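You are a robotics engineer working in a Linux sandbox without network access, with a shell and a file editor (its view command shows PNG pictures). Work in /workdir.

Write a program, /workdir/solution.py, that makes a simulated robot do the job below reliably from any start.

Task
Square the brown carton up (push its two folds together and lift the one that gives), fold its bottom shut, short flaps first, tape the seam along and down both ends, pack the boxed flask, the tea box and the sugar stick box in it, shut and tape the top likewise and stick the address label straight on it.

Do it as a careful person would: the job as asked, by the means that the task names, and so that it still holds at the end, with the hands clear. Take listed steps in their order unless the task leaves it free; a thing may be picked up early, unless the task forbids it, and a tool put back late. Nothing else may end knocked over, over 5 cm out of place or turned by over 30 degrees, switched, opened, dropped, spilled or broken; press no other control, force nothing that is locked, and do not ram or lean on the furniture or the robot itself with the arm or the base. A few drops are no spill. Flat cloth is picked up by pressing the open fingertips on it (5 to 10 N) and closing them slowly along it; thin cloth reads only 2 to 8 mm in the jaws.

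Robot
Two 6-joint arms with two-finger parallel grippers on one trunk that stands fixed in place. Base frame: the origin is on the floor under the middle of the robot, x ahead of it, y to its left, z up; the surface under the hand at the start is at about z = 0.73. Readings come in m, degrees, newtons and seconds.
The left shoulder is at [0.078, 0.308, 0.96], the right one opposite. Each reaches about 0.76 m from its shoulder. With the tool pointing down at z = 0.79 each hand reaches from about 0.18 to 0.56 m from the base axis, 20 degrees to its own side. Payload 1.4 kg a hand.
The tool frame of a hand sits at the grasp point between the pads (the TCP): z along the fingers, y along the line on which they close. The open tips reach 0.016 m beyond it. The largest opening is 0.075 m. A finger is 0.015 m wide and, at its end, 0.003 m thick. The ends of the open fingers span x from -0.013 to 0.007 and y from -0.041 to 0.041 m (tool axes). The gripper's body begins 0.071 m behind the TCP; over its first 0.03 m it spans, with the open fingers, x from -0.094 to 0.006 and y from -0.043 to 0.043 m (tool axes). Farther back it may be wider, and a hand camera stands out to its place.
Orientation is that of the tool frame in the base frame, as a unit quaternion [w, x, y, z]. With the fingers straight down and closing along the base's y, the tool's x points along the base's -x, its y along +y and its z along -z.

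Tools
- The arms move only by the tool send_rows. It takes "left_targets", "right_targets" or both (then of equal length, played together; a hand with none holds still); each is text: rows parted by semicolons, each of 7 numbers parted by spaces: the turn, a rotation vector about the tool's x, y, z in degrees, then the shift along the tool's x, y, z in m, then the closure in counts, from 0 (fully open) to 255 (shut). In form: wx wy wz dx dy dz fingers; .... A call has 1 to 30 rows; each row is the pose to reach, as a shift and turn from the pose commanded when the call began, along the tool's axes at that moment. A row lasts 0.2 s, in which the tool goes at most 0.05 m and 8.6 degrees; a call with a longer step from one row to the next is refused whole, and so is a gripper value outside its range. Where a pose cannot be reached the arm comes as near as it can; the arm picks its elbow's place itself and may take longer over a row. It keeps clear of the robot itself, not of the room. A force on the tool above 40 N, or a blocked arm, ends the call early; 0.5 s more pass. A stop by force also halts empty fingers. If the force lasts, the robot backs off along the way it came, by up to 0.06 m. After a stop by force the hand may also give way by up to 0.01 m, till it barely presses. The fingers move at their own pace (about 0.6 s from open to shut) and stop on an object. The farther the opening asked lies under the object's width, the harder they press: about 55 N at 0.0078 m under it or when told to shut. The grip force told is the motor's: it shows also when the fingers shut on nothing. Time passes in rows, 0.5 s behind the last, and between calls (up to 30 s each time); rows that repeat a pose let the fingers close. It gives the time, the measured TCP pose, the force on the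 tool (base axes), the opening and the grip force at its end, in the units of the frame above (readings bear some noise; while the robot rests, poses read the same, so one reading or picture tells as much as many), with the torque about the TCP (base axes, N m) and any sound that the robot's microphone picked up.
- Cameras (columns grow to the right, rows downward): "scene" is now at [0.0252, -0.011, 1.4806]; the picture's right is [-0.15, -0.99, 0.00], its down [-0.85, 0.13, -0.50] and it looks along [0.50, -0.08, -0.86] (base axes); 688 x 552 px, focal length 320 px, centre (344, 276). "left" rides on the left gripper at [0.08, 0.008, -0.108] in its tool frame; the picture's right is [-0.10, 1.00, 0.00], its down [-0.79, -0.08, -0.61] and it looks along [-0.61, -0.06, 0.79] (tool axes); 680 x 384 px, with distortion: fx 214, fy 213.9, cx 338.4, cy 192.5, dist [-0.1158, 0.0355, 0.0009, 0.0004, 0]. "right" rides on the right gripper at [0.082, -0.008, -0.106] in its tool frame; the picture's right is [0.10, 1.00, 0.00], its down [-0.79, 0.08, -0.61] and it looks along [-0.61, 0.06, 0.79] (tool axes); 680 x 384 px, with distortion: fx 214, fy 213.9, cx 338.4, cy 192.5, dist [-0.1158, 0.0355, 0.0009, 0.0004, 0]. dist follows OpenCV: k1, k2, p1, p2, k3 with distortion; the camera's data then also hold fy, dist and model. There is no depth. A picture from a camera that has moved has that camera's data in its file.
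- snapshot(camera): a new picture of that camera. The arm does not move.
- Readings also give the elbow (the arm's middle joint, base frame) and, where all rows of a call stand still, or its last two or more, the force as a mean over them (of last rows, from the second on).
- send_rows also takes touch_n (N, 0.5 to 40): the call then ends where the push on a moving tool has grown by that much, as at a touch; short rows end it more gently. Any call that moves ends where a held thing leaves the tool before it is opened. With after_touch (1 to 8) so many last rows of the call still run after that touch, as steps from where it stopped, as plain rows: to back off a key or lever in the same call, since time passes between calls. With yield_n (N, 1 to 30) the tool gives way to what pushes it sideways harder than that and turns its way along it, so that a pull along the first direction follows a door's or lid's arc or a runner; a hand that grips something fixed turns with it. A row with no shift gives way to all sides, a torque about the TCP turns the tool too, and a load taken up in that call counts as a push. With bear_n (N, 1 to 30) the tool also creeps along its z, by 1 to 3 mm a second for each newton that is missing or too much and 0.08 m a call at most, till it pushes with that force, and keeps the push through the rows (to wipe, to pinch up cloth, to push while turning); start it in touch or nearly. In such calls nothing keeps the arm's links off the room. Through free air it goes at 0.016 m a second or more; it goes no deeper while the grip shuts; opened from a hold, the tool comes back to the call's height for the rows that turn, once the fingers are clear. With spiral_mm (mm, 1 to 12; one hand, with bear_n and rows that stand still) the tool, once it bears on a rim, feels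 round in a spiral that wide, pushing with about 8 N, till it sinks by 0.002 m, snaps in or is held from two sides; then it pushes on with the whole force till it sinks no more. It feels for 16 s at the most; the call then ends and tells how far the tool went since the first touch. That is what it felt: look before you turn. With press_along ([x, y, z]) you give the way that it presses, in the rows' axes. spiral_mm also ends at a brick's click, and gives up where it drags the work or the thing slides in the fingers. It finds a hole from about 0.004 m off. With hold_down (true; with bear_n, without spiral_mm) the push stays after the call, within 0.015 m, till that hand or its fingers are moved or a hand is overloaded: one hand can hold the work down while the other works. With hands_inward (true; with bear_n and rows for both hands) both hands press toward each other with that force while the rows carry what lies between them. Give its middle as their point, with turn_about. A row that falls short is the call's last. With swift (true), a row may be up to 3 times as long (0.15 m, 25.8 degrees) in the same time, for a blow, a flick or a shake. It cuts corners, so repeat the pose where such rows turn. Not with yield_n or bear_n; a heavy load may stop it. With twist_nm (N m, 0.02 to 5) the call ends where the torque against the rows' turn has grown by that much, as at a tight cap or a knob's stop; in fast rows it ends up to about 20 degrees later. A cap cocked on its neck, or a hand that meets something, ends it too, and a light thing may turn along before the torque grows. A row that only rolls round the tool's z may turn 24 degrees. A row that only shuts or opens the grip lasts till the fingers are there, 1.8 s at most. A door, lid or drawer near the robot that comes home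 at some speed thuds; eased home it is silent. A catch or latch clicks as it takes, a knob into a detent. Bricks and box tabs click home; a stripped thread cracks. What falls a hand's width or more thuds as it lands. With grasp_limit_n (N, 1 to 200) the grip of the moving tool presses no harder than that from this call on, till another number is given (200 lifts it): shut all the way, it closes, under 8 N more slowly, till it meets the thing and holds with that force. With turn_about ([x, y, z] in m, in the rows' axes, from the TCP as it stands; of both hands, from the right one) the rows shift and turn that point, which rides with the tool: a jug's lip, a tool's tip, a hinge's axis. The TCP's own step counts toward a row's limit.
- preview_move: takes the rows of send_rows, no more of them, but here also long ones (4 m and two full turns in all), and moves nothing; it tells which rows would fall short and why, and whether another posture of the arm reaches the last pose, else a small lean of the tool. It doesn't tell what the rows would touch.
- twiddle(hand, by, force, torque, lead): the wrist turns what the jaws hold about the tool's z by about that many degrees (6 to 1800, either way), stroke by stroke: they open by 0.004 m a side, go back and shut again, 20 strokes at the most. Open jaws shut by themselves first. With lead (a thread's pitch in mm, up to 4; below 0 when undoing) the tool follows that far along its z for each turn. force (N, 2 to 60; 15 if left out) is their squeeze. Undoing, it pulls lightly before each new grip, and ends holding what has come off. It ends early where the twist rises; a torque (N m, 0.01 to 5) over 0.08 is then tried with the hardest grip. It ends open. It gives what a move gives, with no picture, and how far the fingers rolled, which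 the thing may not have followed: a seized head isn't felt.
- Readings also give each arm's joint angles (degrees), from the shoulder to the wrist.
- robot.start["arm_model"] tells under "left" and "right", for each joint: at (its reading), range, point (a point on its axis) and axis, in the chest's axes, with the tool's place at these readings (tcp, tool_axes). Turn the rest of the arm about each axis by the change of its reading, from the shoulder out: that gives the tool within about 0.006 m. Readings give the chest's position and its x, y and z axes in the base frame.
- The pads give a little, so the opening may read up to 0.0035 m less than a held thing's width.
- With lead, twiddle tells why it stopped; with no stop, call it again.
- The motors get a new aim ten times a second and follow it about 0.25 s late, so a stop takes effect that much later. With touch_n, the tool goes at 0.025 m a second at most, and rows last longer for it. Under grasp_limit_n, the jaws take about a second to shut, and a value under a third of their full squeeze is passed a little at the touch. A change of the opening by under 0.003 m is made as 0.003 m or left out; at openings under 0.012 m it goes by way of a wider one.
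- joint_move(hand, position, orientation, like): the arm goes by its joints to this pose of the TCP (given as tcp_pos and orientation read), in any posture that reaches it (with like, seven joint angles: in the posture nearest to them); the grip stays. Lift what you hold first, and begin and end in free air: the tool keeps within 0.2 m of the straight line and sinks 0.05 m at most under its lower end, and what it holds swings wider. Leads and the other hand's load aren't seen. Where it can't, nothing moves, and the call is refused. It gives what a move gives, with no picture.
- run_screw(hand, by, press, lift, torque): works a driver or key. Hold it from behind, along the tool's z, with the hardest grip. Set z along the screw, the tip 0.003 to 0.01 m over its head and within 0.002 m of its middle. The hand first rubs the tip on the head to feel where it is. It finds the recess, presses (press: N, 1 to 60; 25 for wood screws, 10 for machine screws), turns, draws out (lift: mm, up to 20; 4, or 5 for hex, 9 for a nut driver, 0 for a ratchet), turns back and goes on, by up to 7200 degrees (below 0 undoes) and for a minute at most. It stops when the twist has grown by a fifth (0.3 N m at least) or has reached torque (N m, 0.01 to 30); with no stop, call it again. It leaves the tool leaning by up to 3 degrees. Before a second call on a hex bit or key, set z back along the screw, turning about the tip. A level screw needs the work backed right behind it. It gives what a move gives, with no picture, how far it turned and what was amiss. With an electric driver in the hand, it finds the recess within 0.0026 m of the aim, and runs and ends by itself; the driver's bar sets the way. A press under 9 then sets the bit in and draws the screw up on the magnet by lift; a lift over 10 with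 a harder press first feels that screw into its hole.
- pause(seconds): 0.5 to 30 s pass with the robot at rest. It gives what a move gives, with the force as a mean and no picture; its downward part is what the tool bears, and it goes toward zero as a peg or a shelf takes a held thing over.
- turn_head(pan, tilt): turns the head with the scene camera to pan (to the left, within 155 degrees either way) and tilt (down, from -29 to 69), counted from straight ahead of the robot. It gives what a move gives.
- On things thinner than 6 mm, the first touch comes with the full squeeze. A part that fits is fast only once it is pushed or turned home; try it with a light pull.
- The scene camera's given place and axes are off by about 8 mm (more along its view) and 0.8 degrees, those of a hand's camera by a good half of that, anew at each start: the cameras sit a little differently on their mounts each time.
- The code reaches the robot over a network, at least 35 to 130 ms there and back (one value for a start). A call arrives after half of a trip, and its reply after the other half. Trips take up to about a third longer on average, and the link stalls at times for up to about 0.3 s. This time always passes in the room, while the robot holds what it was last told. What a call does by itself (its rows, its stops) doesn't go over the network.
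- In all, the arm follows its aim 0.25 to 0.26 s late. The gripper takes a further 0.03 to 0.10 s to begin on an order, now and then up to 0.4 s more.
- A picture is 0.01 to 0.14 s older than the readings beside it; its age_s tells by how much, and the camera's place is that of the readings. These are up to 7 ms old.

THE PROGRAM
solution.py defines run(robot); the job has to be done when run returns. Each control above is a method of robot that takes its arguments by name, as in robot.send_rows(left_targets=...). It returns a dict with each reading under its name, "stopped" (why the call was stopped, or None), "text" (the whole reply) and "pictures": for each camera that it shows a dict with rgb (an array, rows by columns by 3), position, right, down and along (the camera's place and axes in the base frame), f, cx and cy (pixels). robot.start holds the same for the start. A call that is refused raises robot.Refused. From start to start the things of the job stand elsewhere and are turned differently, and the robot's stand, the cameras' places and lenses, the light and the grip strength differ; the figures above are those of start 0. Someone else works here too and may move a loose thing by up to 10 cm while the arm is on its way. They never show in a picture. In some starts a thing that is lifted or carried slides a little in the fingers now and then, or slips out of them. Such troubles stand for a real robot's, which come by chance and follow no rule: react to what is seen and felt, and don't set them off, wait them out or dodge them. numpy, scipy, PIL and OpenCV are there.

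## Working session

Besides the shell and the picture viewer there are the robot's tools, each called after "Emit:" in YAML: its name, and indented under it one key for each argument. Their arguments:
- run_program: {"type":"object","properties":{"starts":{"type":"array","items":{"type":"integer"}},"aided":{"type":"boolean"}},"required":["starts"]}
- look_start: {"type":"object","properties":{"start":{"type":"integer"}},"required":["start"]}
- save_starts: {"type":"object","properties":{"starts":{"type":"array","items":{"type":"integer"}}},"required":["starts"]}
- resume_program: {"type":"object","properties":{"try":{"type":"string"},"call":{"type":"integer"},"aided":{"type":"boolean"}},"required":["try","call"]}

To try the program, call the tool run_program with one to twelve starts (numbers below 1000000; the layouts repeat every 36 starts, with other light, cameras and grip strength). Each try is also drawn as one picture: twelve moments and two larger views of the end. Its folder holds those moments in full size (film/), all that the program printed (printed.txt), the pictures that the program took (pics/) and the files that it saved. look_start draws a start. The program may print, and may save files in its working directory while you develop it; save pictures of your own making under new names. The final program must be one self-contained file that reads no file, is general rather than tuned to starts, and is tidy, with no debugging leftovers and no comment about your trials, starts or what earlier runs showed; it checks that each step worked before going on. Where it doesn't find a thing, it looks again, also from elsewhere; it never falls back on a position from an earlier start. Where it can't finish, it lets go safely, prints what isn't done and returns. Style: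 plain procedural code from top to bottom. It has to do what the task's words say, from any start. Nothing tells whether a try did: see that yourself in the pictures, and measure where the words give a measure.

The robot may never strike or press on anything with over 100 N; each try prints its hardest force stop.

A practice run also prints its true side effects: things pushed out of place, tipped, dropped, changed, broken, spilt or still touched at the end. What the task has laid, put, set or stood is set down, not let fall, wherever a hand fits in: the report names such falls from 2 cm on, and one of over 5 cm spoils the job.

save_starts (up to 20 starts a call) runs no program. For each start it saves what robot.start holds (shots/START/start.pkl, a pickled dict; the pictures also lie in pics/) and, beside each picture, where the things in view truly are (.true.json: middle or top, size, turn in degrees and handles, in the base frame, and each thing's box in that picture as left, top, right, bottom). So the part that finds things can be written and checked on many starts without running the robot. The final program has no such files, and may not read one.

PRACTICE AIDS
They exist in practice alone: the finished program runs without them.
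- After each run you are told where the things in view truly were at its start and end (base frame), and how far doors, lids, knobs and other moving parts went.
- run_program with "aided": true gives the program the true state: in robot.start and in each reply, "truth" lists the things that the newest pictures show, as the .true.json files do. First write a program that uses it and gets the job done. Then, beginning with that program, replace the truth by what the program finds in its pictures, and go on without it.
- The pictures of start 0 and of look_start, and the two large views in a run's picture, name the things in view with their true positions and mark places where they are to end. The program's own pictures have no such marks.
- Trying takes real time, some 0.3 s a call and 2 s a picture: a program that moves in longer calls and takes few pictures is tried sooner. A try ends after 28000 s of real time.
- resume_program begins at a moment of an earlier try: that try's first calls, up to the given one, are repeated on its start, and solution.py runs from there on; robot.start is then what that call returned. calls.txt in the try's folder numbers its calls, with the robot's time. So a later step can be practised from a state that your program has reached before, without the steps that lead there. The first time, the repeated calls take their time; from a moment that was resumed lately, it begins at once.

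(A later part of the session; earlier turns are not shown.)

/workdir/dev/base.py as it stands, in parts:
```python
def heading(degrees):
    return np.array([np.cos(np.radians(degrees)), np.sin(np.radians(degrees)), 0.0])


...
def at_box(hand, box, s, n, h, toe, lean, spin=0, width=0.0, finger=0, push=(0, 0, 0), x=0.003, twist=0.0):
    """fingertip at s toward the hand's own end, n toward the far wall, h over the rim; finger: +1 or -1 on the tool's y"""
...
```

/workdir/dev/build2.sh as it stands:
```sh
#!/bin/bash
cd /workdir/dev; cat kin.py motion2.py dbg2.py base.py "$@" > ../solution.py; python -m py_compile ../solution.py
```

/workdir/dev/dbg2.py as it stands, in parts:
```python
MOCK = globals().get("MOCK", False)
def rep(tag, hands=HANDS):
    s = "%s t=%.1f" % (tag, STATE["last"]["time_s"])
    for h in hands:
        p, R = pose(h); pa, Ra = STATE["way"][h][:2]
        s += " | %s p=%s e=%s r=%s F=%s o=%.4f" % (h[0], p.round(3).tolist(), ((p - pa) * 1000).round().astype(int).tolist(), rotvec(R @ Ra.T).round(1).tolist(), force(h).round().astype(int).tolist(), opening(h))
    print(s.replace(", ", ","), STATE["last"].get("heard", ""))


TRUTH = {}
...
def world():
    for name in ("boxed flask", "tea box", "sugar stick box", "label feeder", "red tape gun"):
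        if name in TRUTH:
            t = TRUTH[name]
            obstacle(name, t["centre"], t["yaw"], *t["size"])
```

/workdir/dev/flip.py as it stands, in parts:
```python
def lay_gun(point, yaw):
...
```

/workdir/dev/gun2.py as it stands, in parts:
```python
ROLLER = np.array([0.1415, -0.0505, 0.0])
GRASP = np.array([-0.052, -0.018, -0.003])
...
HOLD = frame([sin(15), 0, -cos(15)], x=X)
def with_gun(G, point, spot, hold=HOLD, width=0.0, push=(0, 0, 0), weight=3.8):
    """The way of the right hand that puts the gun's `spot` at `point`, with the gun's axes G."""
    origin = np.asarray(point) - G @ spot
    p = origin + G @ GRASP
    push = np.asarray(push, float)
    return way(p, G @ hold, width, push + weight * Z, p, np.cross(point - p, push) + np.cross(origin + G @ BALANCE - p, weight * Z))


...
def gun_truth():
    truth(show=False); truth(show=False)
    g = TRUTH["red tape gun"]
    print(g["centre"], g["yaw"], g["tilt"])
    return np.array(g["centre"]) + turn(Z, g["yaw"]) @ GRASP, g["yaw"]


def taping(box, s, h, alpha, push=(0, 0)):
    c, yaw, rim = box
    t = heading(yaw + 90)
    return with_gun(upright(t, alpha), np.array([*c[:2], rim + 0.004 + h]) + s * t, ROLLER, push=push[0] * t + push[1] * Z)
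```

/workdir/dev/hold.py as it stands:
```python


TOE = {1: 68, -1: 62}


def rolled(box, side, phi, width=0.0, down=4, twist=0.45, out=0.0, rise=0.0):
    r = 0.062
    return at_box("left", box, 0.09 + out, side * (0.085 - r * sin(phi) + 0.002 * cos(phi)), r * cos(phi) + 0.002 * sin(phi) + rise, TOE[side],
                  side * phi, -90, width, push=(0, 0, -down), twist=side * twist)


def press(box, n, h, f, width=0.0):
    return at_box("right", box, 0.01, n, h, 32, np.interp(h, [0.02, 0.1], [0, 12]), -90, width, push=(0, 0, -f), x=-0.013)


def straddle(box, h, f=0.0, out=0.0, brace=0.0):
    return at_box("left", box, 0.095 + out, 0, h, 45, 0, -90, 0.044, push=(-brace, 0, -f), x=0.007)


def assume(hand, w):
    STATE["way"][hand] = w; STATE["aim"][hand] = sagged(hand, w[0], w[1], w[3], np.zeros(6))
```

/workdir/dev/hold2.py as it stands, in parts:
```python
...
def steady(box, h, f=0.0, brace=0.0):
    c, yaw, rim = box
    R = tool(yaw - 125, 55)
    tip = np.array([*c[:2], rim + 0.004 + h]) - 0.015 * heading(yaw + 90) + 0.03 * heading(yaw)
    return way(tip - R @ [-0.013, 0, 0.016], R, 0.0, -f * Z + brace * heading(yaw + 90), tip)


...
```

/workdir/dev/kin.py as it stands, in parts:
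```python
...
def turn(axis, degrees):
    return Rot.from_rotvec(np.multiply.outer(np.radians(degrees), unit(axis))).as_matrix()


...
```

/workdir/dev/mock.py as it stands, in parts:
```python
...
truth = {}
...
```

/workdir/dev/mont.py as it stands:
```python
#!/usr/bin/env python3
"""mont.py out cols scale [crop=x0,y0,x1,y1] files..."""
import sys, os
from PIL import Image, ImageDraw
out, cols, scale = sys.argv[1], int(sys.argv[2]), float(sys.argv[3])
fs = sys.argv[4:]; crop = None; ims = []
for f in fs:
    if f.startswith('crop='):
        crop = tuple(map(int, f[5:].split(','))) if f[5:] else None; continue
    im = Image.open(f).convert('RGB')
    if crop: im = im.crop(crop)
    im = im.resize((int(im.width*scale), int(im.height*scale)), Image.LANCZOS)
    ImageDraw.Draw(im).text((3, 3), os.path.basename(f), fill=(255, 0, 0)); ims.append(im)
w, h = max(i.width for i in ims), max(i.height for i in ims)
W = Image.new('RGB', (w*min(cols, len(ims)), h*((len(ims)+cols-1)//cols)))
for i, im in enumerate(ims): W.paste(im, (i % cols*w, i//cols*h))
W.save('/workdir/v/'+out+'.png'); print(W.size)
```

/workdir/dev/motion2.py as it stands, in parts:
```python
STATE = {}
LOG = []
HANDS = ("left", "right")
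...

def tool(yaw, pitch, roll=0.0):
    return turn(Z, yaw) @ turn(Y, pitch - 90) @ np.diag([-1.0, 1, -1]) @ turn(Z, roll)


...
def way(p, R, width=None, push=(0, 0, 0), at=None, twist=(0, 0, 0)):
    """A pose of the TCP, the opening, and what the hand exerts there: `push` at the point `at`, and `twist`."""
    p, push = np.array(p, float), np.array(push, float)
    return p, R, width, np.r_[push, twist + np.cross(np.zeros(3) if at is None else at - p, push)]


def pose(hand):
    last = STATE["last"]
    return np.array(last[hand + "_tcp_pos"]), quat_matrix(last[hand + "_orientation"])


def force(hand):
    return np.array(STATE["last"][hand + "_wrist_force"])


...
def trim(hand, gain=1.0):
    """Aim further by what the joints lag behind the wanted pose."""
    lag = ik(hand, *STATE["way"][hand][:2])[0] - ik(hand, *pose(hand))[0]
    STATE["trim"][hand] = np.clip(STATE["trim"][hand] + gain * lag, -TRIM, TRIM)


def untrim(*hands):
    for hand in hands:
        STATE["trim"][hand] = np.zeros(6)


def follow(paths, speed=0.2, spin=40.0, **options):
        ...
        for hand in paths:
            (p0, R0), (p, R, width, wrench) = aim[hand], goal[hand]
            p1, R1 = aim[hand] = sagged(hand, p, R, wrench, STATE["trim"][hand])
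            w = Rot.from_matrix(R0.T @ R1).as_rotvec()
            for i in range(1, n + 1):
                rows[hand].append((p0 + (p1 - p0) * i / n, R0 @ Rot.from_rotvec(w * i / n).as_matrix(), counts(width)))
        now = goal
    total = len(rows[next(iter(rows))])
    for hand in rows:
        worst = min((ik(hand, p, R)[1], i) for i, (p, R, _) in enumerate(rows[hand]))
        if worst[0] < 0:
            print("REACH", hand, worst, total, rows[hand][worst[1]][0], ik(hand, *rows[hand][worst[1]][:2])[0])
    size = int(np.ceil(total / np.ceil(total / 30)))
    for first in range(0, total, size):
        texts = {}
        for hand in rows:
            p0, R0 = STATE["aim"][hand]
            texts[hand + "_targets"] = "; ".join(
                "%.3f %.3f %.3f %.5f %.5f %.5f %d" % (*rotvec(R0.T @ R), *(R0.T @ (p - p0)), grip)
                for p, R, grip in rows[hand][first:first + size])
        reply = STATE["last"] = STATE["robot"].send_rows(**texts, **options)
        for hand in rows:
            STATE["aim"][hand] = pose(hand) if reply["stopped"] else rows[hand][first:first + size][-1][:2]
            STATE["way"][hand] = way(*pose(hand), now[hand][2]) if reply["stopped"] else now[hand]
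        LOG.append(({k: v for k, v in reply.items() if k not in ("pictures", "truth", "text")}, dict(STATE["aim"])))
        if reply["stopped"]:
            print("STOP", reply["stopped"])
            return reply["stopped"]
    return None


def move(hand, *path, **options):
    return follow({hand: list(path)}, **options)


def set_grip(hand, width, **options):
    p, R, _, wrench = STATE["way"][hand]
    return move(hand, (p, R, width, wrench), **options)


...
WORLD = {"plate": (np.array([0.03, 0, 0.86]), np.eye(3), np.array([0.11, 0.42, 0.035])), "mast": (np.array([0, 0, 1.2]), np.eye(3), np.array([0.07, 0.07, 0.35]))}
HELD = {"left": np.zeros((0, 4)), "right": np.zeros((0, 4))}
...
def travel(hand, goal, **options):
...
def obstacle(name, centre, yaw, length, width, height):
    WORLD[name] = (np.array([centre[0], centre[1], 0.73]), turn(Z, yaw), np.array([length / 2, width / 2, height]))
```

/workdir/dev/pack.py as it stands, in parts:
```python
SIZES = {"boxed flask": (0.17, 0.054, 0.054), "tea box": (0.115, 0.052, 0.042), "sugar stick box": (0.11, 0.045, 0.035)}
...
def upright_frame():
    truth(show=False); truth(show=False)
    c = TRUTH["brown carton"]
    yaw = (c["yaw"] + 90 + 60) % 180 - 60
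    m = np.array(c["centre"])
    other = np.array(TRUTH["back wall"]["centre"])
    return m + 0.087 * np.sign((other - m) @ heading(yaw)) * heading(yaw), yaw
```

```bash
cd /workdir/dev
cat > tape.py <<'EOF'


GUN_BALLS = np.array([[0.033, 0.0075, 0, 0.06], [0.1, -0.035, 0, 0.036], [0.135, -0.045, 0, 0.03], [-0.09, -0.018, 0, 0.02], [-0.135, -0.018, 0, 0.02]])


def take_gun(point, yaw):
    def at(rise=0.0, width=0.0, weight=0.0):
        return with_gun(turn(Z, yaw), np.array([*point[:2], 0.756 + rise]), GRASP, HOLD, width, weight=weight)
    set_grip("right", 0.06)
    travel("right", at(0.06, 0.06))
    move("right", at(0.045, 0.06), speed=0.1); trim("right")
    move("right", at(0, 0.06), speed=0.1)
    move("right", at(), grasp_limit_n=200); rep("grip", ["right"])
    WORLD.pop("red tape gun", None)
    HELD["right"] = np.c_[(GUN_BALLS[:, :3] - GRASP) @ HOLD, GUN_BALLS[:, 3]]
    move("right", at(0.01, weight=3.8), at(0.09, weight=3.8), speed=0.1)


def tape(box):
    c, yaw, rim = box
    bias = 0.0
    def roller():
        p, R = pose("right")
        r = p + R @ HOLD.T @ (ROLLER - GRASP) - [*c[:2], rim + 0.004]
        return np.array([r @ heading(yaw + 90), r @ heading(yaw), r[2]])
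    def roll(*stops, speed=0.05, tag=""):
        nonlocal bias
        move("right", *[taping((c + bias * heading(yaw), yaw, rim), *stop) for stop in stops], speed=speed)
        bias = np.clip(bias - 0.6 * roller()[1], -0.015, 0.015)
        print(tag, roller().round(3), force("right").round(), STATE["last"].get("heard", ""))
    travel("right", taping(box, -0.18, -0.03, 0))
    move("right", taping(box, -0.155, -0.06, 0), speed=0.06); trim("right"); rep("before", ["right"])
    move("left", straddle(box, 0.004, 16, 0, 2))
    roll((-0.1355, -0.06, 0), (-0.1355, -0.06, 0, (6, 0)), speed=0.04, tag="wall")
    wall, h = roller()[0], -0.005
    roll((wall, h, 3, (5, 1.5)), speed=0.04, tag="up")
    while h < 0.04 and roller()[0] < wall + 0.014:
        h += 0.005
        roll((wall, h, 6, (4, 1.5)), tag="step")
    s, _, top = roller()
    roll((s + 0.004, top, 8, (3, 0)), (s + 0.006, top, 8, (2, -7)), speed=0.06, tag="landed")
    roll((-0.07, 0.012, 8, (1.5, -7)), tag="in"); truth()
    roll((-0.108, 0.012, 8, (0, -6)), tag="back")
    roll((-0.06, 0.012, 8, (1, -6)), tag="along")
    roll((-0.02, 0.012, 10, (1, -7)), tag="along")
    move("left", straddle(box, 0.004, 0), straddle(box, 0.04, 0, 0.02), at_box("left", box, 0.1, 0.14, 0.06, 45, 0, -90, 0), speed=0.1)
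    for s, alpha in ((0.02, 20), (0.06, 32), (0.1, 42)):
        roll((s, 0.012, alpha, (1, -6)), speed=0.06, tag="along")
    move("left", steady(box, 0.05), steady(box, 0.01), speed=0.1)
    move("left", steady(box, 0, 15), speed=0.08); rep("steady", ["left"]); truth()
    s = 0.1
    while s < 0.17 and roller()[2] > -0.005:
        s += 0.01
        roll((s, 0.01, 45, (1, -5)), tag="edge")
    roll((0.138, -0.025, 45), (0.1355, -0.025, 45, (-6, 0)), tag="wall")
    roll((0.1355, -0.008, 45, (-6, 0)), speed=0.04, tag="up")
    roll((0.1355, -0.06, 45, (-6, -1)), speed=0.04, tag="down"); truth()
    roll((0.1355, -0.06, 25, (-6, 0)), speed=0.04, tag="tilt")
    roll((0.14, -0.055, 30), (0.17, -0.03, 40), (0.17, 0.04, 40), speed=0.06, tag="away")
    untrim("right")
    move("left", steady(box, 0, 0), steady(box, 0.04), at_box("left", box, 0.1, 0.16, 0.06, 45, 0, -90, 0), speed=0.1)
EOF
cat > ex38.py <<'EOF'


def main(robot):
    c, yaw = upright_frame(); print(c, yaw)
    world()
    for name in SIZES: WORLD.pop(name, None)
    box = (c, yaw, 0.835)
    obstacle("carton", c, yaw, 0.18, 0.25, 0.11)
    assume("left", straddle(box, 0.004, 15))
    p, a = gun_truth()
    take_gun(p, a)
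    tape(box)
    if not MOCK: c, yaw = upright_frame(); print(c, yaw)
    obstacle("carton", c, yaw, 0.18, 0.25, 0.11)
    lay_gun([0.40, -0.55], 65)
    HELD["right"] = np.zeros((0, 4))
    truth()
    box = (c, yaw, 0.835)
    travel("left", way(c + 0.2 * heading(yaw + 90) + 0.06 * Z, tool(yaw - 90, 45), 0.075)); truth("left")
    travel("right", way(c - 0.17 * heading(yaw + 90) - 0.05 * heading(yaw) + 0.06 * Z, tool(yaw + 30, 75), 0.075)); truth("right")
    L = TRUTH["address label"]; print(L)
    travel("left", way(np.array(L["centre"]) - 0.11 * heading(L["yaw"] + 90) + 0.03 * Z, tool(L["yaw"] + 90, 40), 0.075)); truth("left")
EOF
./build2.sh hold.py hold2.py gun2.py flip.py pack.py close.py tape.py ex38.py; python mock.py ../runs/077_start22; tail -1 ../runs/077_start22/calls.txt
```

```text
dry run ok
389 550.4 s snapshot
```

Emit:
resume_program:
  try: "077_start22"
  call: 389
  aided: true

```text
start 22: the program ran to its end; ended at 651 s after 51 calls; force stops 0; side effects: sugar stick box was let fall 3 cm into its place; picture: runs/078_start22/film.png
truly, at the start (base frame, m): brown carton middle [0.445, -0.163, 0.732], turned -85.0 degrees; boxed flask middle [0.38, 0.192, 0.757], turned -95.0 degrees; brown carton inside top [0.401, -0.167, 0.818], turned -85.0 degrees; tea box middle [0.498, 0.166, 0.751], turned -114.0 degrees; sugar stick box middle [0.627, 0.003, 0.747], turned 144.0 degrees; address label middle [0.614, 0.207, 0.805], turned -104.0 degrees; brown carton left bottom flap middle [0.353, -0.136, 0.739], turned to 0.0 degrees (shut 90.0, open 0.0); brown carton front bottom flap middle [0.352, -0.171, 0.732], turned to 0.0 degrees (shut 90.0, open 0.0); brown carton left wall middle [0.442, -0.128, 0.739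], turned to 2.0 degrees (shut 90.0, open 0.0); brown carton back bottom flap middle [0.366, -0.34, 0.742], turned to 0.0 degrees (shut 90.0, open 0.0); brown carton left top flap middle [0.532, -0.12, 0.739], turned to 0.0 degrees (shut 90.0, open 0.0); brown carton back wall middle [0.459, -0.332, 0.742], turned to 178.0 degrees (shut 90.0, open 0.0); brown carton front top flap middle [0.539, -0.155, 0.732], turned to 0.0 degrees (shut 90.0, open 0.0); brown carton back top flap middle [0.553, -0.324, 0.742], turned to 0.0 degrees (shut 90.0, open 0.0)
truly, at the end (base frame, m): brown carton middle [0.42, -0.195, 0.782], turned 147.0 degrees; boxed flask middle [0.517, -0.085, 0.764], turned 147.0 degrees; tea box middle [0.472, -0.119, 0.758], turned -33.0 degrees; address label middle [0.608, 0.232, 0.805], turned -118.0 degrees; label feeder middle [0.631, 0.22, 0.767], turned -118.0 degrees; red tape gun middle [0.408, -0.524, 0.759], turned 61.0 degrees; brown carton left wall middle [0.567, -0.188, 0.782], turned to 87.9 degrees (shut 90.0, open 0.0); brown carton left top flap middle [0.531, -0.165, 0.83], turned to 88.9 degrees (shut 90.0, open 0.0); brown carton front top flap middle [0.439, -0.166, 0.859], turned to 53.0 degrees (shut 90.0, open 0.0); brown carton back wall middle [0.511, -0.047, 0.782], turned to 92.1 degrees (shut 90.0, open 0.0); brown carton front bottom flap middle [0.444, -0.159, 0.732], turned to 90.0 degrees (shut 90.0, open 0.0); brown carton back top flap middle [0.492, -0.076, 0.859], turned to 53.0 degrees (shut 90.0, open 0.0); brown carton right top flap middle [0.401, -0.076, 0.83], turned to 88.9 degrees (shut 90.0, open 0.0); brown carton back bottom flap middle [0.487, -0.083, 0.732], turned to 90.0 degrees (shut 90.0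, open 0.0); brown carton right wall middle [0.364, -0.054, 0.782], turned to 87.9 degrees (shut 90.0, open 0.0); leaflet middle [0.856, -0.125, 0.863], turned -82.0 degrees
truly, parts that move: brown carton left bottom flap turns from 90 (shut) to 0 (open) degrees: 0 at the start, 0 to 89.7 on the way, 89.7 at the end; brown carton front bottom flap turns from 90 (shut) to 0 (open) degrees: 0 at the start, 0 to 90 on the way, 90 at the end; brown carton left wall turns from 90 (shut) to 0 (open) degrees: 2 at the start, 2 to 88 on the way, 87.9 at the end; brown carton back bottom flap turns from 90 (shut) to 0 (open) degrees: 0 at the start, 0 to 90 on the way, 90 at the end; brown carton left top flap turns from 90 (shut) to 0 (open) degrees: 0 at the start, -1.5 to 115.4 on the way, 88.9 at the end; brown carton back wall turns from 90 (shut) to 0 (open) degrees: 178 at the start, 92 to 178 on the way, 92.1 at the end; brown carton front top flap turns from 90 (shut) to 0 (open) degrees: 0 at the start, -10.9 to 90.3 on the way, 53 at the end; brown carton back top flap turns from 90 (shut) to 0 (open) degrees: 0 at the start, 0 to 90.3 on the way, 53 at the end
[ 0.4656 -0.1199  0.782 ] 56.0
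[0.41, -0.504, 0.759] 60.0 0
grip t=561.0 | r p=[0.4,-0.559,0.756] e=[1,-1,-1] r=[-0.2,-0.2,0.1] F=[0,0,1] o=0.0218 
STOP stopped in row 7 (right hand): the held thing left the tool; the commanded pose is now the measured one
before t=573.0 | r p=[0.631,-0.225,1.003] e=[9,-2,30] r=[-0.1,-6.0,1.2] F=[3,-1,0] o=0.0000 
wall [-0.021 -0.014 -0.058] [-3.  0. -0.] 
up [ 0.058 -0.001 -0.008] [ 4. -0.  1.] 
landed [ 0.11  -0.017 -0.034] [0. 1. 2.] 
in [-0.016 -0.001 -0.013] [-2. -0. -2.] 
   T: kt=75 fb=90 ft=71 lt=89 lw=87 rt=89 ([0.42, -0.195, 0.782], 147.0, 90)
back [-0.086  0.011  0.002] [-5.  0. -2.] 
along [-0.024 -0.002 -0.008] [2. 0. 0.] 
along [ 0.021 -0.011 -0.017] [ 3. -1.  1.] 
along [ 0.055 -0.011 -0.019] [5. 0. 0.] 
along [ 0.081 -0.014 -0.024] [2. 2. 2.] 
along [ 0.108 -0.004 -0.016] [-0. -2.  1.] 
steady t=606.9 | l p=[0.489,-0.097,0.877] e=[1,-12,32] r=[-3.8,-0.2,1.4] F=[-5,4,2] o=0.0000 
   T: kt=66 fb=90 ft=53 lt=88 lw=87 rt=89 ([0.42, -0.195, 0.782], 147.0, 90)
wall [ 0.069 -0.01   0.018] [-0.  1.  0.] 
up [ 0.067 -0.015  0.033] [ 1.  3. -2.] 
down [ 0.066 -0.016 -0.021] [-0.  1.  2.] 
   T: kt=68 fb=90 ft=53 lt=88 lw=87 rt=89 ([0.42, -0.195, 0.782], 147.0, 90)
tilt [ 0.055  0.018 -0.011] [-1. -1. -3.] 
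away [0.155 0.014 0.062] [-1. -1. -4.] 
[ 0.4674 -0.122   0.782 ] 57.0
laid t=634.5 | r p=[0.435,-0.53,0.801] e=[35,20,49] r=[5.5,-7.2,0.3] F=[-4,0,16] o=0.0000 
   T: kt=53 fb=90 ft=53 lt=88 lw=87 rt=88 ([0.42, -0.195, 0.782], 147.0, 90)
   T: kb=90 kt=53 fb=90 ft=53 lt=88 lw=87 rt=88 ([0.42, -0.195, 0.782], 147.0, 90)
REACH way right 35 [ 0.5827 -0.2566  0.842 ] (array([  4.6922,  75.6929,  13.7608,  88.4922,  75.1381, -82.0399]), np.float64(-1.6241937483961744))
REACH right (np.float64(-1.6241937483961744), 35) 36 [ 0.5827 -0.2566  0.842 ] [  4.6922  75.6929  13.7608  88.4922  75.1381 -82.0399]
   T: kb=90 kt=53 fb=90 ft=53 lt=88 lw=87 rt=88 ([0.42, -0.195, 0.782], 147.0, 90)
{'name': 'address label', 'centre': [0.608, 0.232, 0.805], 'size': [0.076, 0.114, 0.0], 'yaw': -118.0, 'tilt': 0, 'foot_top_z': [0.804, 0.806]}
   T: kb=90 kt=53 fb=90 ft=53 lt=88 lw=87 rt=88 ([0.42, -0.195, 0.782], 147.0, 90)
```

```bash
cd /workdir/dev; python - <<'EOF'
s=open('motion2.py').read()
s=s.replace('''            print("STOP", reply["stopped"])
''','''            print("STOP", reply["stopped"])
            if "held thing left" in reply["stopped"] and len(HELD["left"]) + len(HELD["right"]):
                raise Slipped()
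''')
s=s.replace('''def tool(yaw''','''class Slipped(Trouble):
    pass


def tool(yaw''',1)
open('motion2.py','w').write(s)
s=open('tape.py').read()
s=s.replace('''    travel("right", taping(box, -0.18, -0.03, 0))\n''','')
open('tape.py','w').write(s)
s=open('ex38.py').read()
s=s.replace('''    p, a = gun_truth()
    take_gun(p, a)
''','''    for attempt in range(3):
        try:
            take_gun(*gun_truth())
            travel("right", taping(box, -0.18, -0.03, 0))
            break
        except Slipped:
            HELD["right"] = np.zeros((0, 4))
            move("left", straddle(box, 0.004, 15))
            travel("right", way([0.3, -0.42, 1.0], tool(-20, 60)))
''').replace("tool(yaw + 30, 75)","tool(yaw + 30, 70)")
open('ex38.py','w').write(s)
EOF
./build2.sh hold.py hold2.py gun2.py flip.py pack.py close.py tape.py ex38.py; python mock.py ../runs/077_start22
```

```text
dry run ok
```

Emit:
resume_program:
  try: "077_start22"
  call: 389
  aided: true

```text
start 22: the program ran to its end; ended at 661 s after 60 calls; force stops 0; side effects: sugar stick box was let fall 3 cm into its place; picture: runs/079_start22/film.png
truly, at the start (base frame, m): brown carton middle [0.445, -0.163, 0.732], turned -85.0 degrees; boxed flask middle [0.38, 0.192, 0.757], turned -95.0 degrees; brown carton inside top [0.401, -0.167, 0.818], turned -85.0 degrees; tea box middle [0.498, 0.166, 0.751], turned -114.0 degrees; sugar stick box middle [0.627, 0.003, 0.747], turned 144.0 degrees; address label middle [0.614, 0.207, 0.805], turned -104.0 degrees; brown carton left bottom flap middle [0.353, -0.136, 0.739], turned to 0.0 degrees (shut 90.0, open 0.0); brown carton front bottom flap middle [0.352, -0.171, 0.732], turned to 0.0 degrees (shut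 90.0, open 0.0); brown carton left wall middle [0.442, -0.128, 0.739], turned to 2.0 degrees (shut 90.0, open 0.0); brown carton back bottom flap middle [0.366, -0.34, 0.742], turned to 0.0 degrees (shut 90.0, open 0.0); brown carton left top flap middle [0.532, -0.12, 0.739], turned to 0.0 degrees (shut 90.0, open 0.0); brown carton back wall middle [0.459, -0.332, 0.742], turned to 178.0 degrees (shut 90.0, open 0.0); brown carton front top flap middle [0.539, -0.155, 0.732], turned to 0.0 degrees (shut 90.0, open 0.0); brown carton back top flap middle [0.553, -0.324, 0.742], turned to 0.0 degrees (shut 90.0, open 0.0)
truly, at the end (base frame, m): brown carton middle [0.228, 0.012, 0.782], turned 123.0 degrees; boxed flask middle [0.36, 0.073, 0.764], turned 123.0 degrees; tea box middle [0.305, 0.06, 0.758], turned -57.0 degrees; address label middle [0.608, 0.232, 0.805], turned -118.0 degrees; brown carton left wall middle [0.366, -0.04, 0.782], turned to 87.9 degrees (shut 90.0, open 0.0); brown carton left top flap middle [0.341, -0.005, 0.83], turned to 88.7 degrees (shut 90.0, open 0.0); label feeder middle [0.631, 0.22, 0.767], turned -118.0 degrees; brown carton front top flap middle [0.253, 0.028, 0.864], turned to 44.1 degrees (shut 90.0, open 0.0); brown carton back top flap middle [0.341, 0.093, 0.859], turned to 53.0 degrees (shut 90.0, open 0.0); brown carton back wall middle [0.37, 0.112, 0.782], turned to 92.1 degrees (shut 90.0, open 0.0); brown carton right top flap middle [0.257, 0.128, 0.83], turned to 88.9 degrees (shut 90.0, open 0.0); brown carton right wall middle [0.232, 0.164, 0.782], turned to 87.9 degrees (shut 90.0, open 0.0); red tape gun middle [0.413, -0.492, 0.759], turned 68.0 degrees
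truly, parts that move: brown carton left bottom flap turns from 90 (shut) to 0 (open) degrees: 0 at the start, 0 to 0 on the way, 0 at the end; brown carton front bottom flap turns from 90 (shut) to 0 (open) degrees: 0 at the start, 0 to 0 on the way, 0 at the end; brown carton left wall turns from 90 (shut) to 0 (open) degrees: 2 at the start, 2 to 87.9 on the way, 87.9 at the end; brown carton back bottom flap turns from 90 (shut) to 0 (open) degrees: 0 at the start, 0 to 90 on the way, 90 at the end; brown carton left top flap turns from 90 (shut) to 0 (open) degrees: 0 at the start, 0 to 90 on the way, 88.7 at the end; brown carton back wall turns from 90 (shut) to 0 (open) degrees: 178 at the start, 92.1 to 178 on the way, 92.1 at the end; brown carton front top flap turns from 90 (shut) to 0 (open) degrees: 0 at the start, 0 to 90.3 on the way, 44.1 at the end; brown carton back top flap turns from 90 (shut) to 0 (open) degrees: 0 at the start, 0 to 88.8 on the way, 53 at the end
[ 0.4656 -0.1199  0.782 ] 56.0
[0.41, -0.504, 0.759] 60.0 0
grip t=561.0 | r p=[0.4,-0.558,0.756] e=[1,0,0] r=[-0.2,-0.5,-0.0] F=[1,0,1] o=0.0218 
STOP stopped in row 7 (right hand): the held thing left the tool; the commanded pose is now the measured one
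[0.41, -0.524, 0.759] 60.0 0
grip t=576.7 | r p=[0.399,-0.578,0.754] e=[0,1,-2] r=[-0.1,-0.3,-0.3] F=[-1,1,0] o=0.0218 
before t=588.2 | r p=[0.622,-0.224,0.969] e=[0,-2,-4] r=[0.0,0.8,-0.2] F=[6,-2,-4] o=0.0218 
wall [-0.07  -0.007 -0.063] [-4. -1. -5.] 
up [-0.027  0.008  0.002] [ 4. -1. -4.] 
landed [-0.018 -0.001  0.001] [ 1. -1.  1.] 
in [-0.033 -0.03  -0.03 ] [-1. -0. -6.] 
   T: kt=73 ft=66 lt=89 lw=87 rt=89 ([0.336, -0.135, 0.782], 144.0, 90)
back [-0.078 -0.01  -0.027] [-0.  0. -3.] 
along [-0.033 -0.013 -0.026] [ 3. -1. -3.] 
along [-0.006 -0.021 -0.03 ] [ 4. -2. -3.] 
along [ 0.048 -0.03  -0.036] [ 6. -0. -3.] 
along [ 0.074 -0.029 -0.034] [ 4.  0. -1.] 
along [ 0.083 -0.03  -0.017] [ 3. -5. -3.] 
steady t=619.2 | l p=[0.48,-0.09,0.863] e=[-7,-5,18] r=[-1.8,2.0,1.8] F=[-1,1,1] o=0.0000 
   T: kt=53 ft=53 lt=88 lw=87 rt=88 ([0.242, -0.052, 0.782], 132.0, 90)
wall [ 0.085 -0.017 -0.006] [ 0.  1. -4.] 
up [ 0.084 -0.019  0.007] [-1. -1. -2.] 
down [ 0.078 -0.01  -0.024] [1. 0. 1.] 
   T: kt=52 ft=62 lt=89 lw=87 rt=88 ([0.248, -0.045, 0.782], 136.0, 90)
tilt [ 0.072  0.003 -0.035] [-2. -1. -4.] 
away [0.168 0.012 0.039] [ 0. -0. -6.] 
[0.3008 0.0591 0.782 ] 32.0
laid t=647.6 | r p=[0.404,-0.548,0.759] e=[5,2,7] r=[1.3,-1.6,-0.1] F=[-3,2,2] o=0.0218 
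   T: kt=42 ft=44 lt=88 lw=87 rt=88 ([0.227, 0.013, 0.782], 122.0, 90)
   T: kb=90 kt=57 ft=44 lt=88 lw=87 rb=89 rt=89 ([0.227, 0.013, 0.781], 123.0, 89)
   T: kb=90 kt=58 ft=44 lt=88 lw=87 rb=89 rt=89 ([0.227, 0.013, 0.781], 123.0, 89)
{'name': 'address label', 'centre': [0.608, 0.232, 0.805], 'size': [0.076, 0.114, 0.0], 'yaw': -118.0, 'tilt': 0, 'foot_top_z': [0.804, 0.806]}
   T: kt=53 ft=44 lt=88 lw=87 rt=88 ([0.228, 0.012, 0.782], 123.0, 90)
```

```bash
cd /workdir/dev; python - <<'EOF'
s=open('motion2.py').read()
old=s[s.index('''        for hand in rows:
            STATE["aim"][hand] = pose(hand) if reply'''):s.index('        LOG.append')]
new='''        for hand in rows:
            STATE["aim"][hand], STATE["way"][hand] = rows[hand][first:first + size][-1][:2], now[hand]
        if reply["stopped"]:
            for hand in HANDS:
                STATE["aim"][hand], STATE["way"][hand] = pose(hand), way(*pose(hand), STATE["way"][hand][2])
'''
s=s.replace(old,new)
open('motion2.py','w').write(s)
EOF
./build2.sh hold.py hold2.py gun2.py flip.py pack.py close.py tape.py ex38.py; python mock.py ../runs/077_start22
```

```text
dry run ok
```

Emit:
resume_program:
  try: "077_start22"
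  call: 389
  aided: true

```text
start 22: the program ran to its end; ended at 651 s after 54 calls; force stops 0; side effects: sugar stick box was let fall 3 cm into its place; picture: runs/080_start22/film.png
truly, at the start (base frame, m): brown carton middle [0.445, -0.163, 0.732], turned -85.0 degrees; boxed flask middle [0.38, 0.192, 0.757], turned -95.0 degrees; brown carton inside top [0.401, -0.167, 0.818], turned -85.0 degrees; tea box middle [0.498, 0.166, 0.751], turned -114.0 degrees; sugar stick box middle [0.627, 0.003, 0.747], turned 144.0 degrees; address label middle [0.614, 0.207, 0.805], turned -104.0 degrees; brown carton left bottom flap middle [0.353, -0.136, 0.739], turned to 0.0 degrees (shut 90.0, open 0.0); brown carton front bottom flap middle [0.352, -0.171, 0.732], turned to 0.0 degrees (shut 90.0, open 0.0); brown carton left wall middle [0.442, -0.128, 0.739], turned to 2.0 degrees (shut 90.0, open 0.0); brown carton back bottom flap middle [0.366, -0.34, 0.742], turned to 0.0 degrees (shut 90.0, open 0.0); brown carton left top flap middle [0.532, -0.12, 0.739], turned to 0.0 degrees (shut 90.0, open 0.0); brown carton back wall middle [0.459, -0.332, 0.742], turned to 178.0 degrees (shut 90.0, open 0.0); brown carton front top flap middle [0.539, -0.155, 0.732], turned to 0.0 degrees (shut 90.0, open 0.0); brown carton back top flap middle [0.553, -0.324, 0.742], turned to 0.0 degrees (shut 90.0, open 0.0)
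truly, at the end (base frame, m): brown carton middle [0.417, -0.192, 0.782], turned 146.0 degrees; address label middle [0.608, 0.232, 0.805], turned -118.0 degrees; brown carton left wall middle [0.565, -0.186, 0.782], turned to 87.9 degrees (shut 90.0, open 0.0); brown carton left top flap middle [0.528, -0.164, 0.829], turned to 89.9 degrees (shut 90.0, open 0.0); label feeder middle [0.631, 0.22, 0.767], turned -118.0 degrees; brown carton front top flap middle [0.441, -0.157, 0.833], turned to 90.2 degrees (shut 90.0, open 0.0); brown carton back top flap middle [0.485, -0.081, 0.833], turned to 89.9 degrees (shut 90.0, open 0.0); brown carton back bottom flap middle [0.485, -0.081, 0.732], turned to 90.0 degrees (shut 90.0, open 0.0); brown carton back wall middle [0.509, -0.045, 0.782], turned to 92.1 degrees (shut 90.0, open 0.0); brown carton right top flap middle [0.399, -0.074, 0.829], turned to 89.9 degrees (shut 90.0, open 0.0); red tape gun middle [0.406, -0.494, 0.759], turned 66.0 degrees; leaflet middle [0.856, -0.125, 0.863], turned -82.0 degrees; brown carton right wall middle [0.362, -0.051, 0.782], turned to 87.9 degrees (shut 90.0, open 0.0)
truly, parts that move: brown carton left bottom flap turns from 90 (shut) to 0 (open) degrees: 0 at the start, 0 to 0 on the way, 0 at the end; brown carton front bottom flap turns from 90 (shut) to 0 (open) degrees: 0 at the start, 0 to 0 on the way, 0 at the end; brown carton left wall turns from 90 (shut) to 0 (open) degrees: 2 at the start, 2 to 87.9 on the way, 87.9 at the end; brown carton back bottom flap turns from 90 (shut) to 0 (open) degrees: 0 at the start, 0 to 90 on the way, 90 at the end; brown carton left top flap turns from 90 (shut) to 0 (open) degrees: 0 at the start, 0 to 90 on the way, 89.9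 at the end; brown carton back wall turns from 90 (shut) to 0 (open) degrees: 178 at the start, 92.1 to 178 on the way, 92.1 at the end; brown carton front top flap turns from 90 (shut) to 0 (open) degrees: 0 at the start, 0 to 90.3 on the way, 90.2 at the end; brown carton back top flap turns from 90 (shut) to 0 (open) degrees: 0 at the start, 0 to 89.9 on the way, 89.9 at the end
[ 0.4656 -0.1199  0.782 ] 56.0
[0.41, -0.504, 0.759] 60.0 0
grip t=560.9 | r p=[0.399,-0.56,0.755] e=[-1,-2,-1] r=[-0.2,-0.3,-0.7] F=[0,0,0] o=0.0218 
before t=572.0 | r p=[0.624,-0.223,0.966] e=[1,-1,-7] r=[0.1,1.1,0.0] F=[3,0,-4] o=0.0218 
wall [-0.125 -0.    -0.059] [ 7. -3. -3.] rip
up [-0.082  0.009  0.008] [ 2. -1. -2.] snap, rip, rip
landed [-0.034 -0.005  0.006] [4. 1. 5.] snap, rip
in [-0.033 -0.004  0.007] [0. 1. 0.] 
   T: kt=89 ft=90 lt=90 lw=87 rt=90 ([0.417, -0.192, 0.782], 146.0, 90)
back [-0.087 -0.002  0.006] [-4.  0. -1.] rip
along [-0.047 -0.001  0.007] [ 3. -1.  2.] rip
along [-0.006 -0.002  0.007] [ 3. -0.  2.] rip
along [0.035 0.    0.008] [4. 1. 3.] rip
along [0.073 0.    0.008] [1. 0. 3.] rip
along [0.11  0.003 0.006] [2. 2. 3.] rip
steady t=601.0 | l p=[0.484,-0.079,0.847] e=[-4,6,2] r=[1.4,0.6,0.6] F=[-5,4,17] o=0.0000 
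   T: kt=89 ft=90 lt=90 lw=87 rt=90 ([0.417, -0.192, 0.782], 146.0, 90)
edge [0.118 0.002 0.006] [1. 2. 1.] 
edge [0.128 0.001 0.006] [ 1. -0.  0.] 
edge [ 0.147 -0.01  -0.013] [ 1. -1. -5.] 
wall [ 0.139  0.007 -0.024] [-6.  1. -4.] rip
up [ 0.139 -0.    -0.015] [-5.  3. -6.] 
down [ 0.14  0.   -0.06] [-5.  4. -2.] rip, snap, rip
   T: kt=89 ft=90 lt=89 lw=87 rt=89 ([0.417, -0.192, 0.782], 146.0, 90)
tilt [ 0.144  0.013 -0.05 ] [-7.  4. -5.] snap
away [ 0.173 -0.005  0.037] [ 0. -0. -7.] 
[ 0.4656 -0.1199  0.782 ] 56.0
laid t=631.3 | r p=[0.402,-0.55,0.754] e=[2,0,2] r=[-0.5,-0.3,0.2] F=[-2,2,2] o=0.0218 
   T: kt=89 ft=90 lt=89 lw=87 rt=89 ([0.417, -0.192, 0.782], 146.0, 90)
   T: kb=90 kt=89 ft=90 lt=89 lw=87 rt=89 ([0.417, -0.192, 0.782], 146.0, 90)
   T: kb=90 kt=89 ft=90 lt=89 lw=87 rt=89 ([0.417, -0.192, 0.782], 146.0, 90)
{'name': 'address label', 'centre': [0.608, 0.232, 0.805], 'size': [0.076, 0.114, 0.0], 'yaw': -118.0, 'tilt': 0, 'foot_top_z': [0.804, 0.806]}
   T: kb=90 kt=89 ft=90 lt=89 lw=87 rt=89 ([0.417, -0.192, 0.782], 146.0, 90)
```

```bash
cd /workdir; ls runs/080_start22/pics/*.png | tail -6; python dev/mont.py a 2 1 $(ls runs/080_start22/pics/*.png | tail -4)
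```

```text
runs/080_start22/pics/500_scene.png
runs/080_start22/pics/501_scene.png
runs/080_start22/pics/507_scene.png
runs/080_start22/pics/509_left.png
runs/080_start22/pics/512_right.png
runs/080_start22/pics/514_left.png
(1376, 1104)
```

View /workdir/v/a.png

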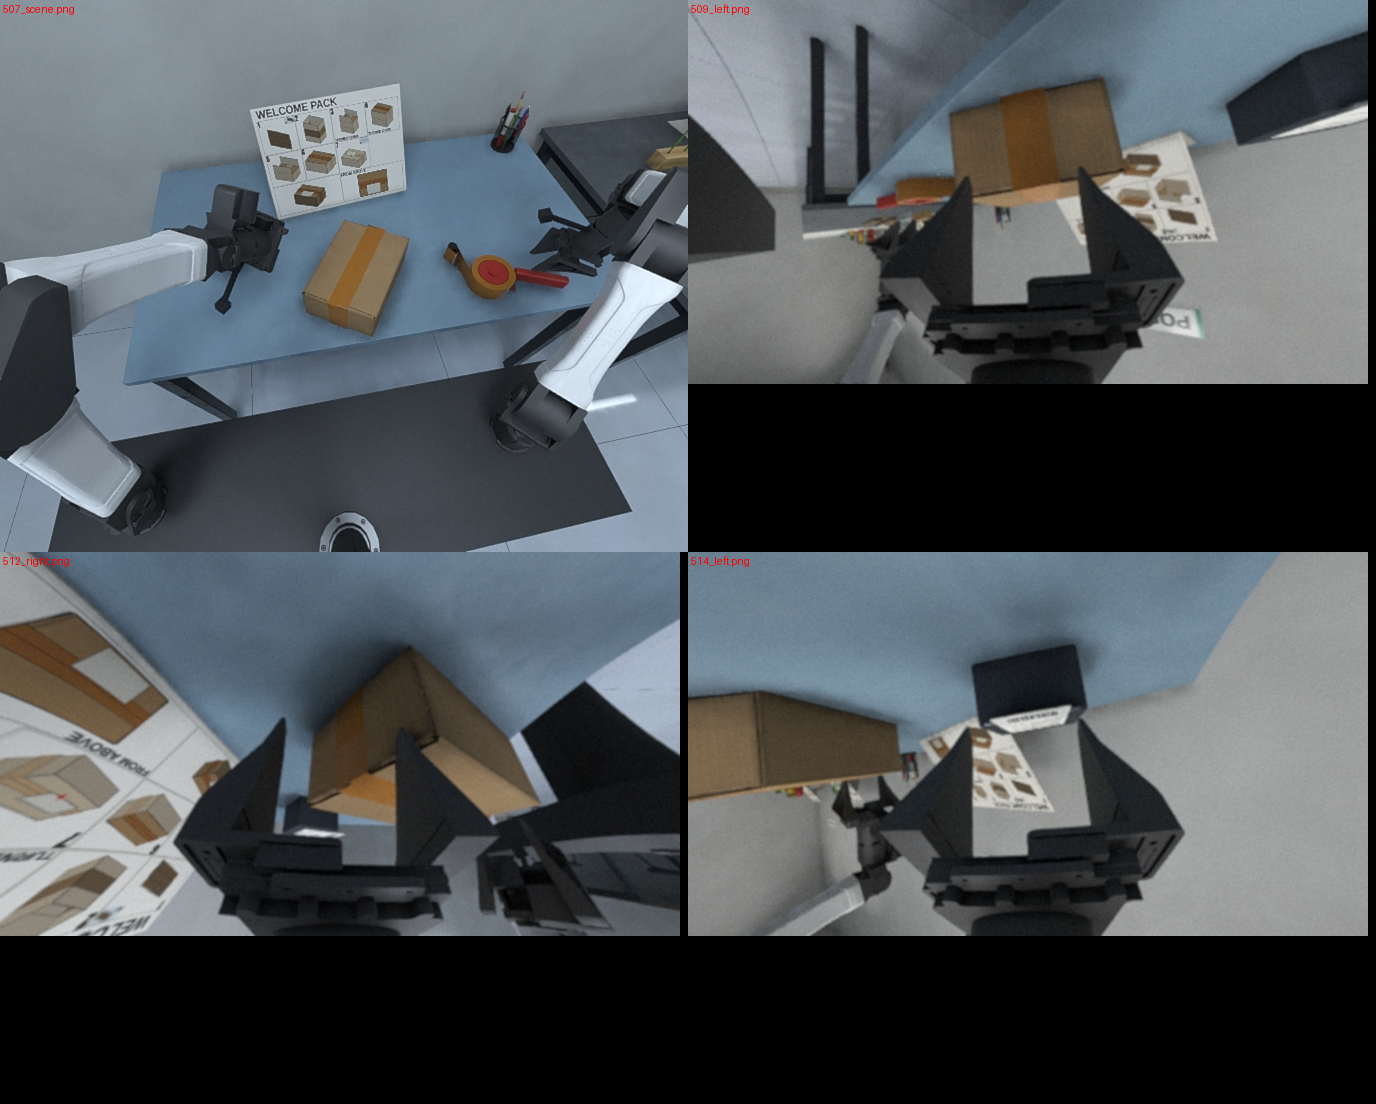

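```bash
cd /workdir; python dev/mont.py a 1 4 crop=290,210,420,345 runs/080_start22/pics/507_scene.png; python dev/mont.py b 1 3 crop=280,80,560,290 runs/080_start22/pics/512_right.png; python dev/mont.py c 1 5 crop=245,80,410,220 runs/080_start22/pics/507_scene.png; python - <<'EOF'
from PIL import Image
ims=[Image.open('/workdir/v/%s.png'%n) for n in 'abc']
W=Image.new('RGB',(ims[0].width+ims[1].width,630+0))
W.paste(ims[0],(0,0));W.paste(ims[1],(ims[0].width,0));W.save('/workdir/v/a.png')
EOF
```

```text
(520, 540)
(840, 630)
(825, 700)
```

View /workdir/v/a.png

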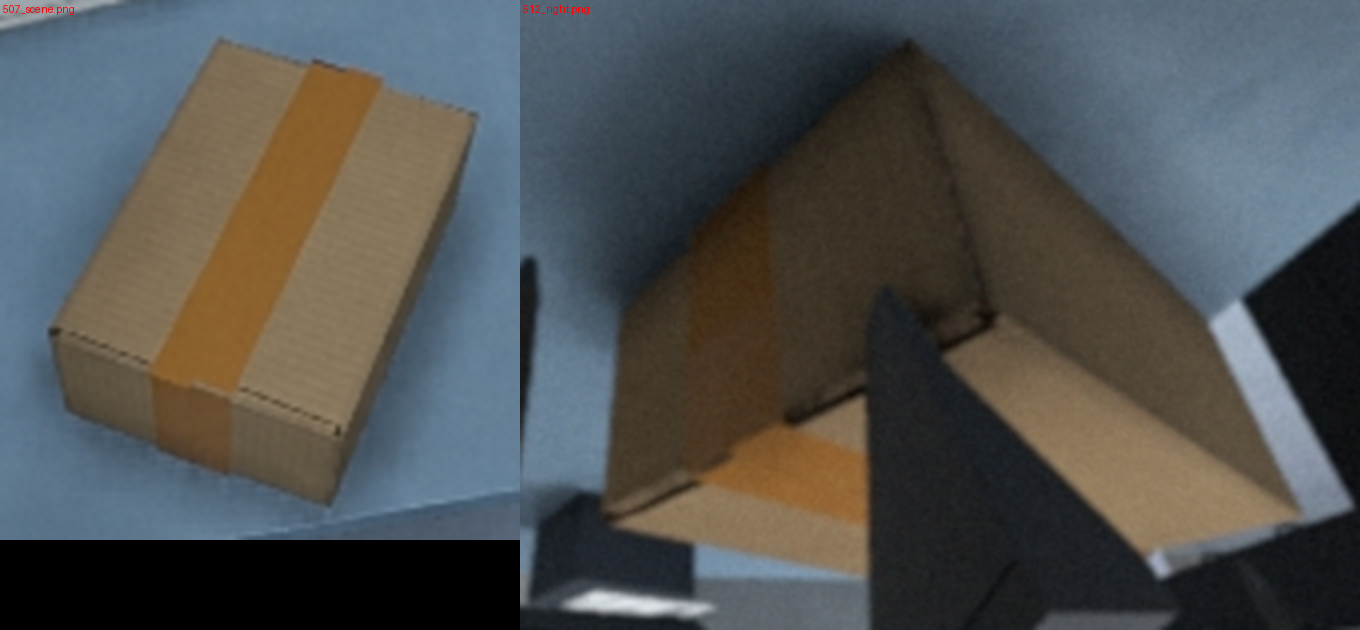

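```bash
cd /workdir/dev
cat > label.py <<'EOF'


def label_way(tip, yaw, pitch, width):
    R = tool(yaw, pitch, 90)
    return way(tip - R @ [-0.003, 0, 0.016], R, width)


def take_label(end, yaw):
    d = heading(yaw)
    set_grip("left", 0.04)
    travel("left", label_way(end - 0.04 * d, yaw, 10, 0.04))
    move("left", label_way(end - 0.02 * d, yaw, 10, 0.04), speed=0.08); trim("left")
    move("left", label_way(end + 0.015 * d, yaw, 10, 0.04), speed=0.05); rep("at", ["left"]); truth("left")
    move("left", label_way(end + 0.015 * d, yaw, 10, 0), grasp_limit_n=20); rep("grip", ["left"]); truth("left")
    for back, up, pitch in ((0.02, 0.005, 10), (0.05, 0.015, 12), (0.08, 0.04, 12), (0.11, 0.08, 12)):
        move("left", label_way(end + (0.015 - back) * d + up * Z, yaw, pitch, 0), speed=0.05); rep("pull", ["left"]); truth("left"); print(TRUTH["address label"])
    truth()
EOF
cat > ex39.py <<'EOF'


def main(robot):
    c, yaw = upright_frame(); print(c, yaw)
    world()
    for name in SIZES: WORLD.pop(name, None)
    obstacle("carton", c, yaw, 0.18, 0.25, 0.11)
    travel("right", way([0.3, -0.42, 1.0], tool(-20, 60)))
    L = TRUTH["address label"]; a = L["yaw"] + 90
    take_label(np.array(L["centre"]) - 0.057 * heading(a), a)
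    over = np.array([*c[:2], 0.92]) + 0.045 * heading(yaw + 90) + 0.043 * heading(yaw)
    move("left", label_way(over, yaw - 90, 12, 0), speed=0.12); rep("over", ["left"]); truth(); truth("left"); print(TRUTH["address label"])
    travel("right", way(c - 0.12 * heading(yaw) + 0.13 * Z, tool(yaw - 10, 75), 0.075)); truth("right")
EOF
./build2.sh hold.py hold2.py gun2.py flip.py pack.py close.py tape.py label.py ex39.py; python mock.py ../runs/080_start22; tail -1 ../runs/080_start22/calls.txt
```

```text
REACH way left 11 [0.5202 0.2908 0.8   ] (array([ -5.0982,  53.9798, 141.146 , -89.9542,  58.2542, -89.0808]), np.float64(-1.9541801677792705))
REACH way left 12 [0.5125 0.2884 0.8058] (array([ -5.1337,  56.5467, 142.5699, -96.4527,  57.6178, -94.7308]), np.float64(-8.452707493884361))
REACH way left 13 [0.5098 0.2876 0.8078] (array([ -5.1446,  57.3365, 143.008 , -98.4523,  57.422 , -96.4693]), np.float64(-10.452254363455182))
REACH left (np.float64(-10.452254363455154), 13) 14 [0.5098 0.2876 0.8078] [ -5.1446  57.3365 143.008  -98.4523  57.422  -96.4693]
REACH way left 0 [0.5275 0.2782 0.8078] (array([ -3.0742,  57.0576, 139.282 , -94.7067,  59.4489, -95.974 ]), np.float64(-6.706679416405791))
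REACH left (np.float64(-8.573326226851009), 0) 2 [0.5187 0.2829 0.8078] [ -4.0796  57.1586 141.1703 -96.5733  58.4644 -96.2118]
REACH way left 0 [0.5584 0.2618 0.8078] (array([  0.0342,  57.2788, 132.281 , -88.2697,  62.4953, -95.2676]), np.float64(-0.2697271380102677))
REACH left (np.float64(-5.083933148826617), 0) 4 [0.5352 0.2741 0.8078] [ -2.24    57.0307 137.589  -93.0839  60.2662 -95.7804]
REACH way left 0 [0.5584 0.2618 0.8078] (array([  0.0342,  57.2788, 132.281 , -88.2697,  62.4953, -95.2676]), np.float64(-0.2697271380102677))
REACH left (np.float64(-0.27051317896882665), 0) 1 [0.5584 0.2618 0.8078] [  0.0344  57.2787 132.2823 -88.2705  62.4957 -95.268 ]
REACH way left 0 [0.5408 0.2712 0.8128] (array([ -1.6686,  55.7539, 136.8995, -91.182 ,  60.826 , -95.6494]), np.float64(-3.182009541498388))
REACH left (np.float64(-3.182795582456947), 2) 3 [0.5407 0.2712 0.8128] [ -1.6684  55.7538 136.9007 -91.1828  60.8264 -95.6497]
REACH way left 0 [0.5144 0.2852 0.8233] (array([ -4.4755,  50.4266, 144.3081, -90.5929,  58.3179, -97.5381]), np.float64(-2.5928778039182134))
REACH left (np.float64(-3.135894793011744), 0) 4 [0.5341 0.2747 0.8154] [ -2.3299  54.4515 138.8038 -91.1359  60.2301 -96.0861]
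REACH way left 0 [0.4879 0.2993 0.8483] (array([ -7.9455,  42.74  , 152.0659, -90.0948,  54.9573, -98.573 ]), np.float64(-2.0947580923057956))
REACH left (np.float64(-2.6515543226609566), 0) 4 [0.5077 0.2887 0.8296] [ -5.2859  48.6027 146.3156 -90.6516  57.5325 -97.7732]
REACH left (np.float64(-0.9251449097426132), 0) 5 [0.4826 0.3021 0.8563] [ -8.7175  40.0426 153.7341 -88.9251  54.2109 -98.8152]
443 650.9 s snapshot
```

```bash
cd /workdir/dev; sed -i 's/yaw, 10, /yaw, 23, /g; s/(0.02, 0.005, 10), (0.05, 0.015, 12), (0.08, 0.04, 12), (0.11, 0.08, 12)/(0.02, 0.005, 23), (0.05, 0.015, 23), (0.08, 0.04, 23), (0.11, 0.08, 21)/' label.py; ./build2.sh hold.py hold2.py gun2.py flip.py pack.py close.py tape.py label.py ex39.py; python mock.py ../runs/080_start22
```

```text
dry run ok
```

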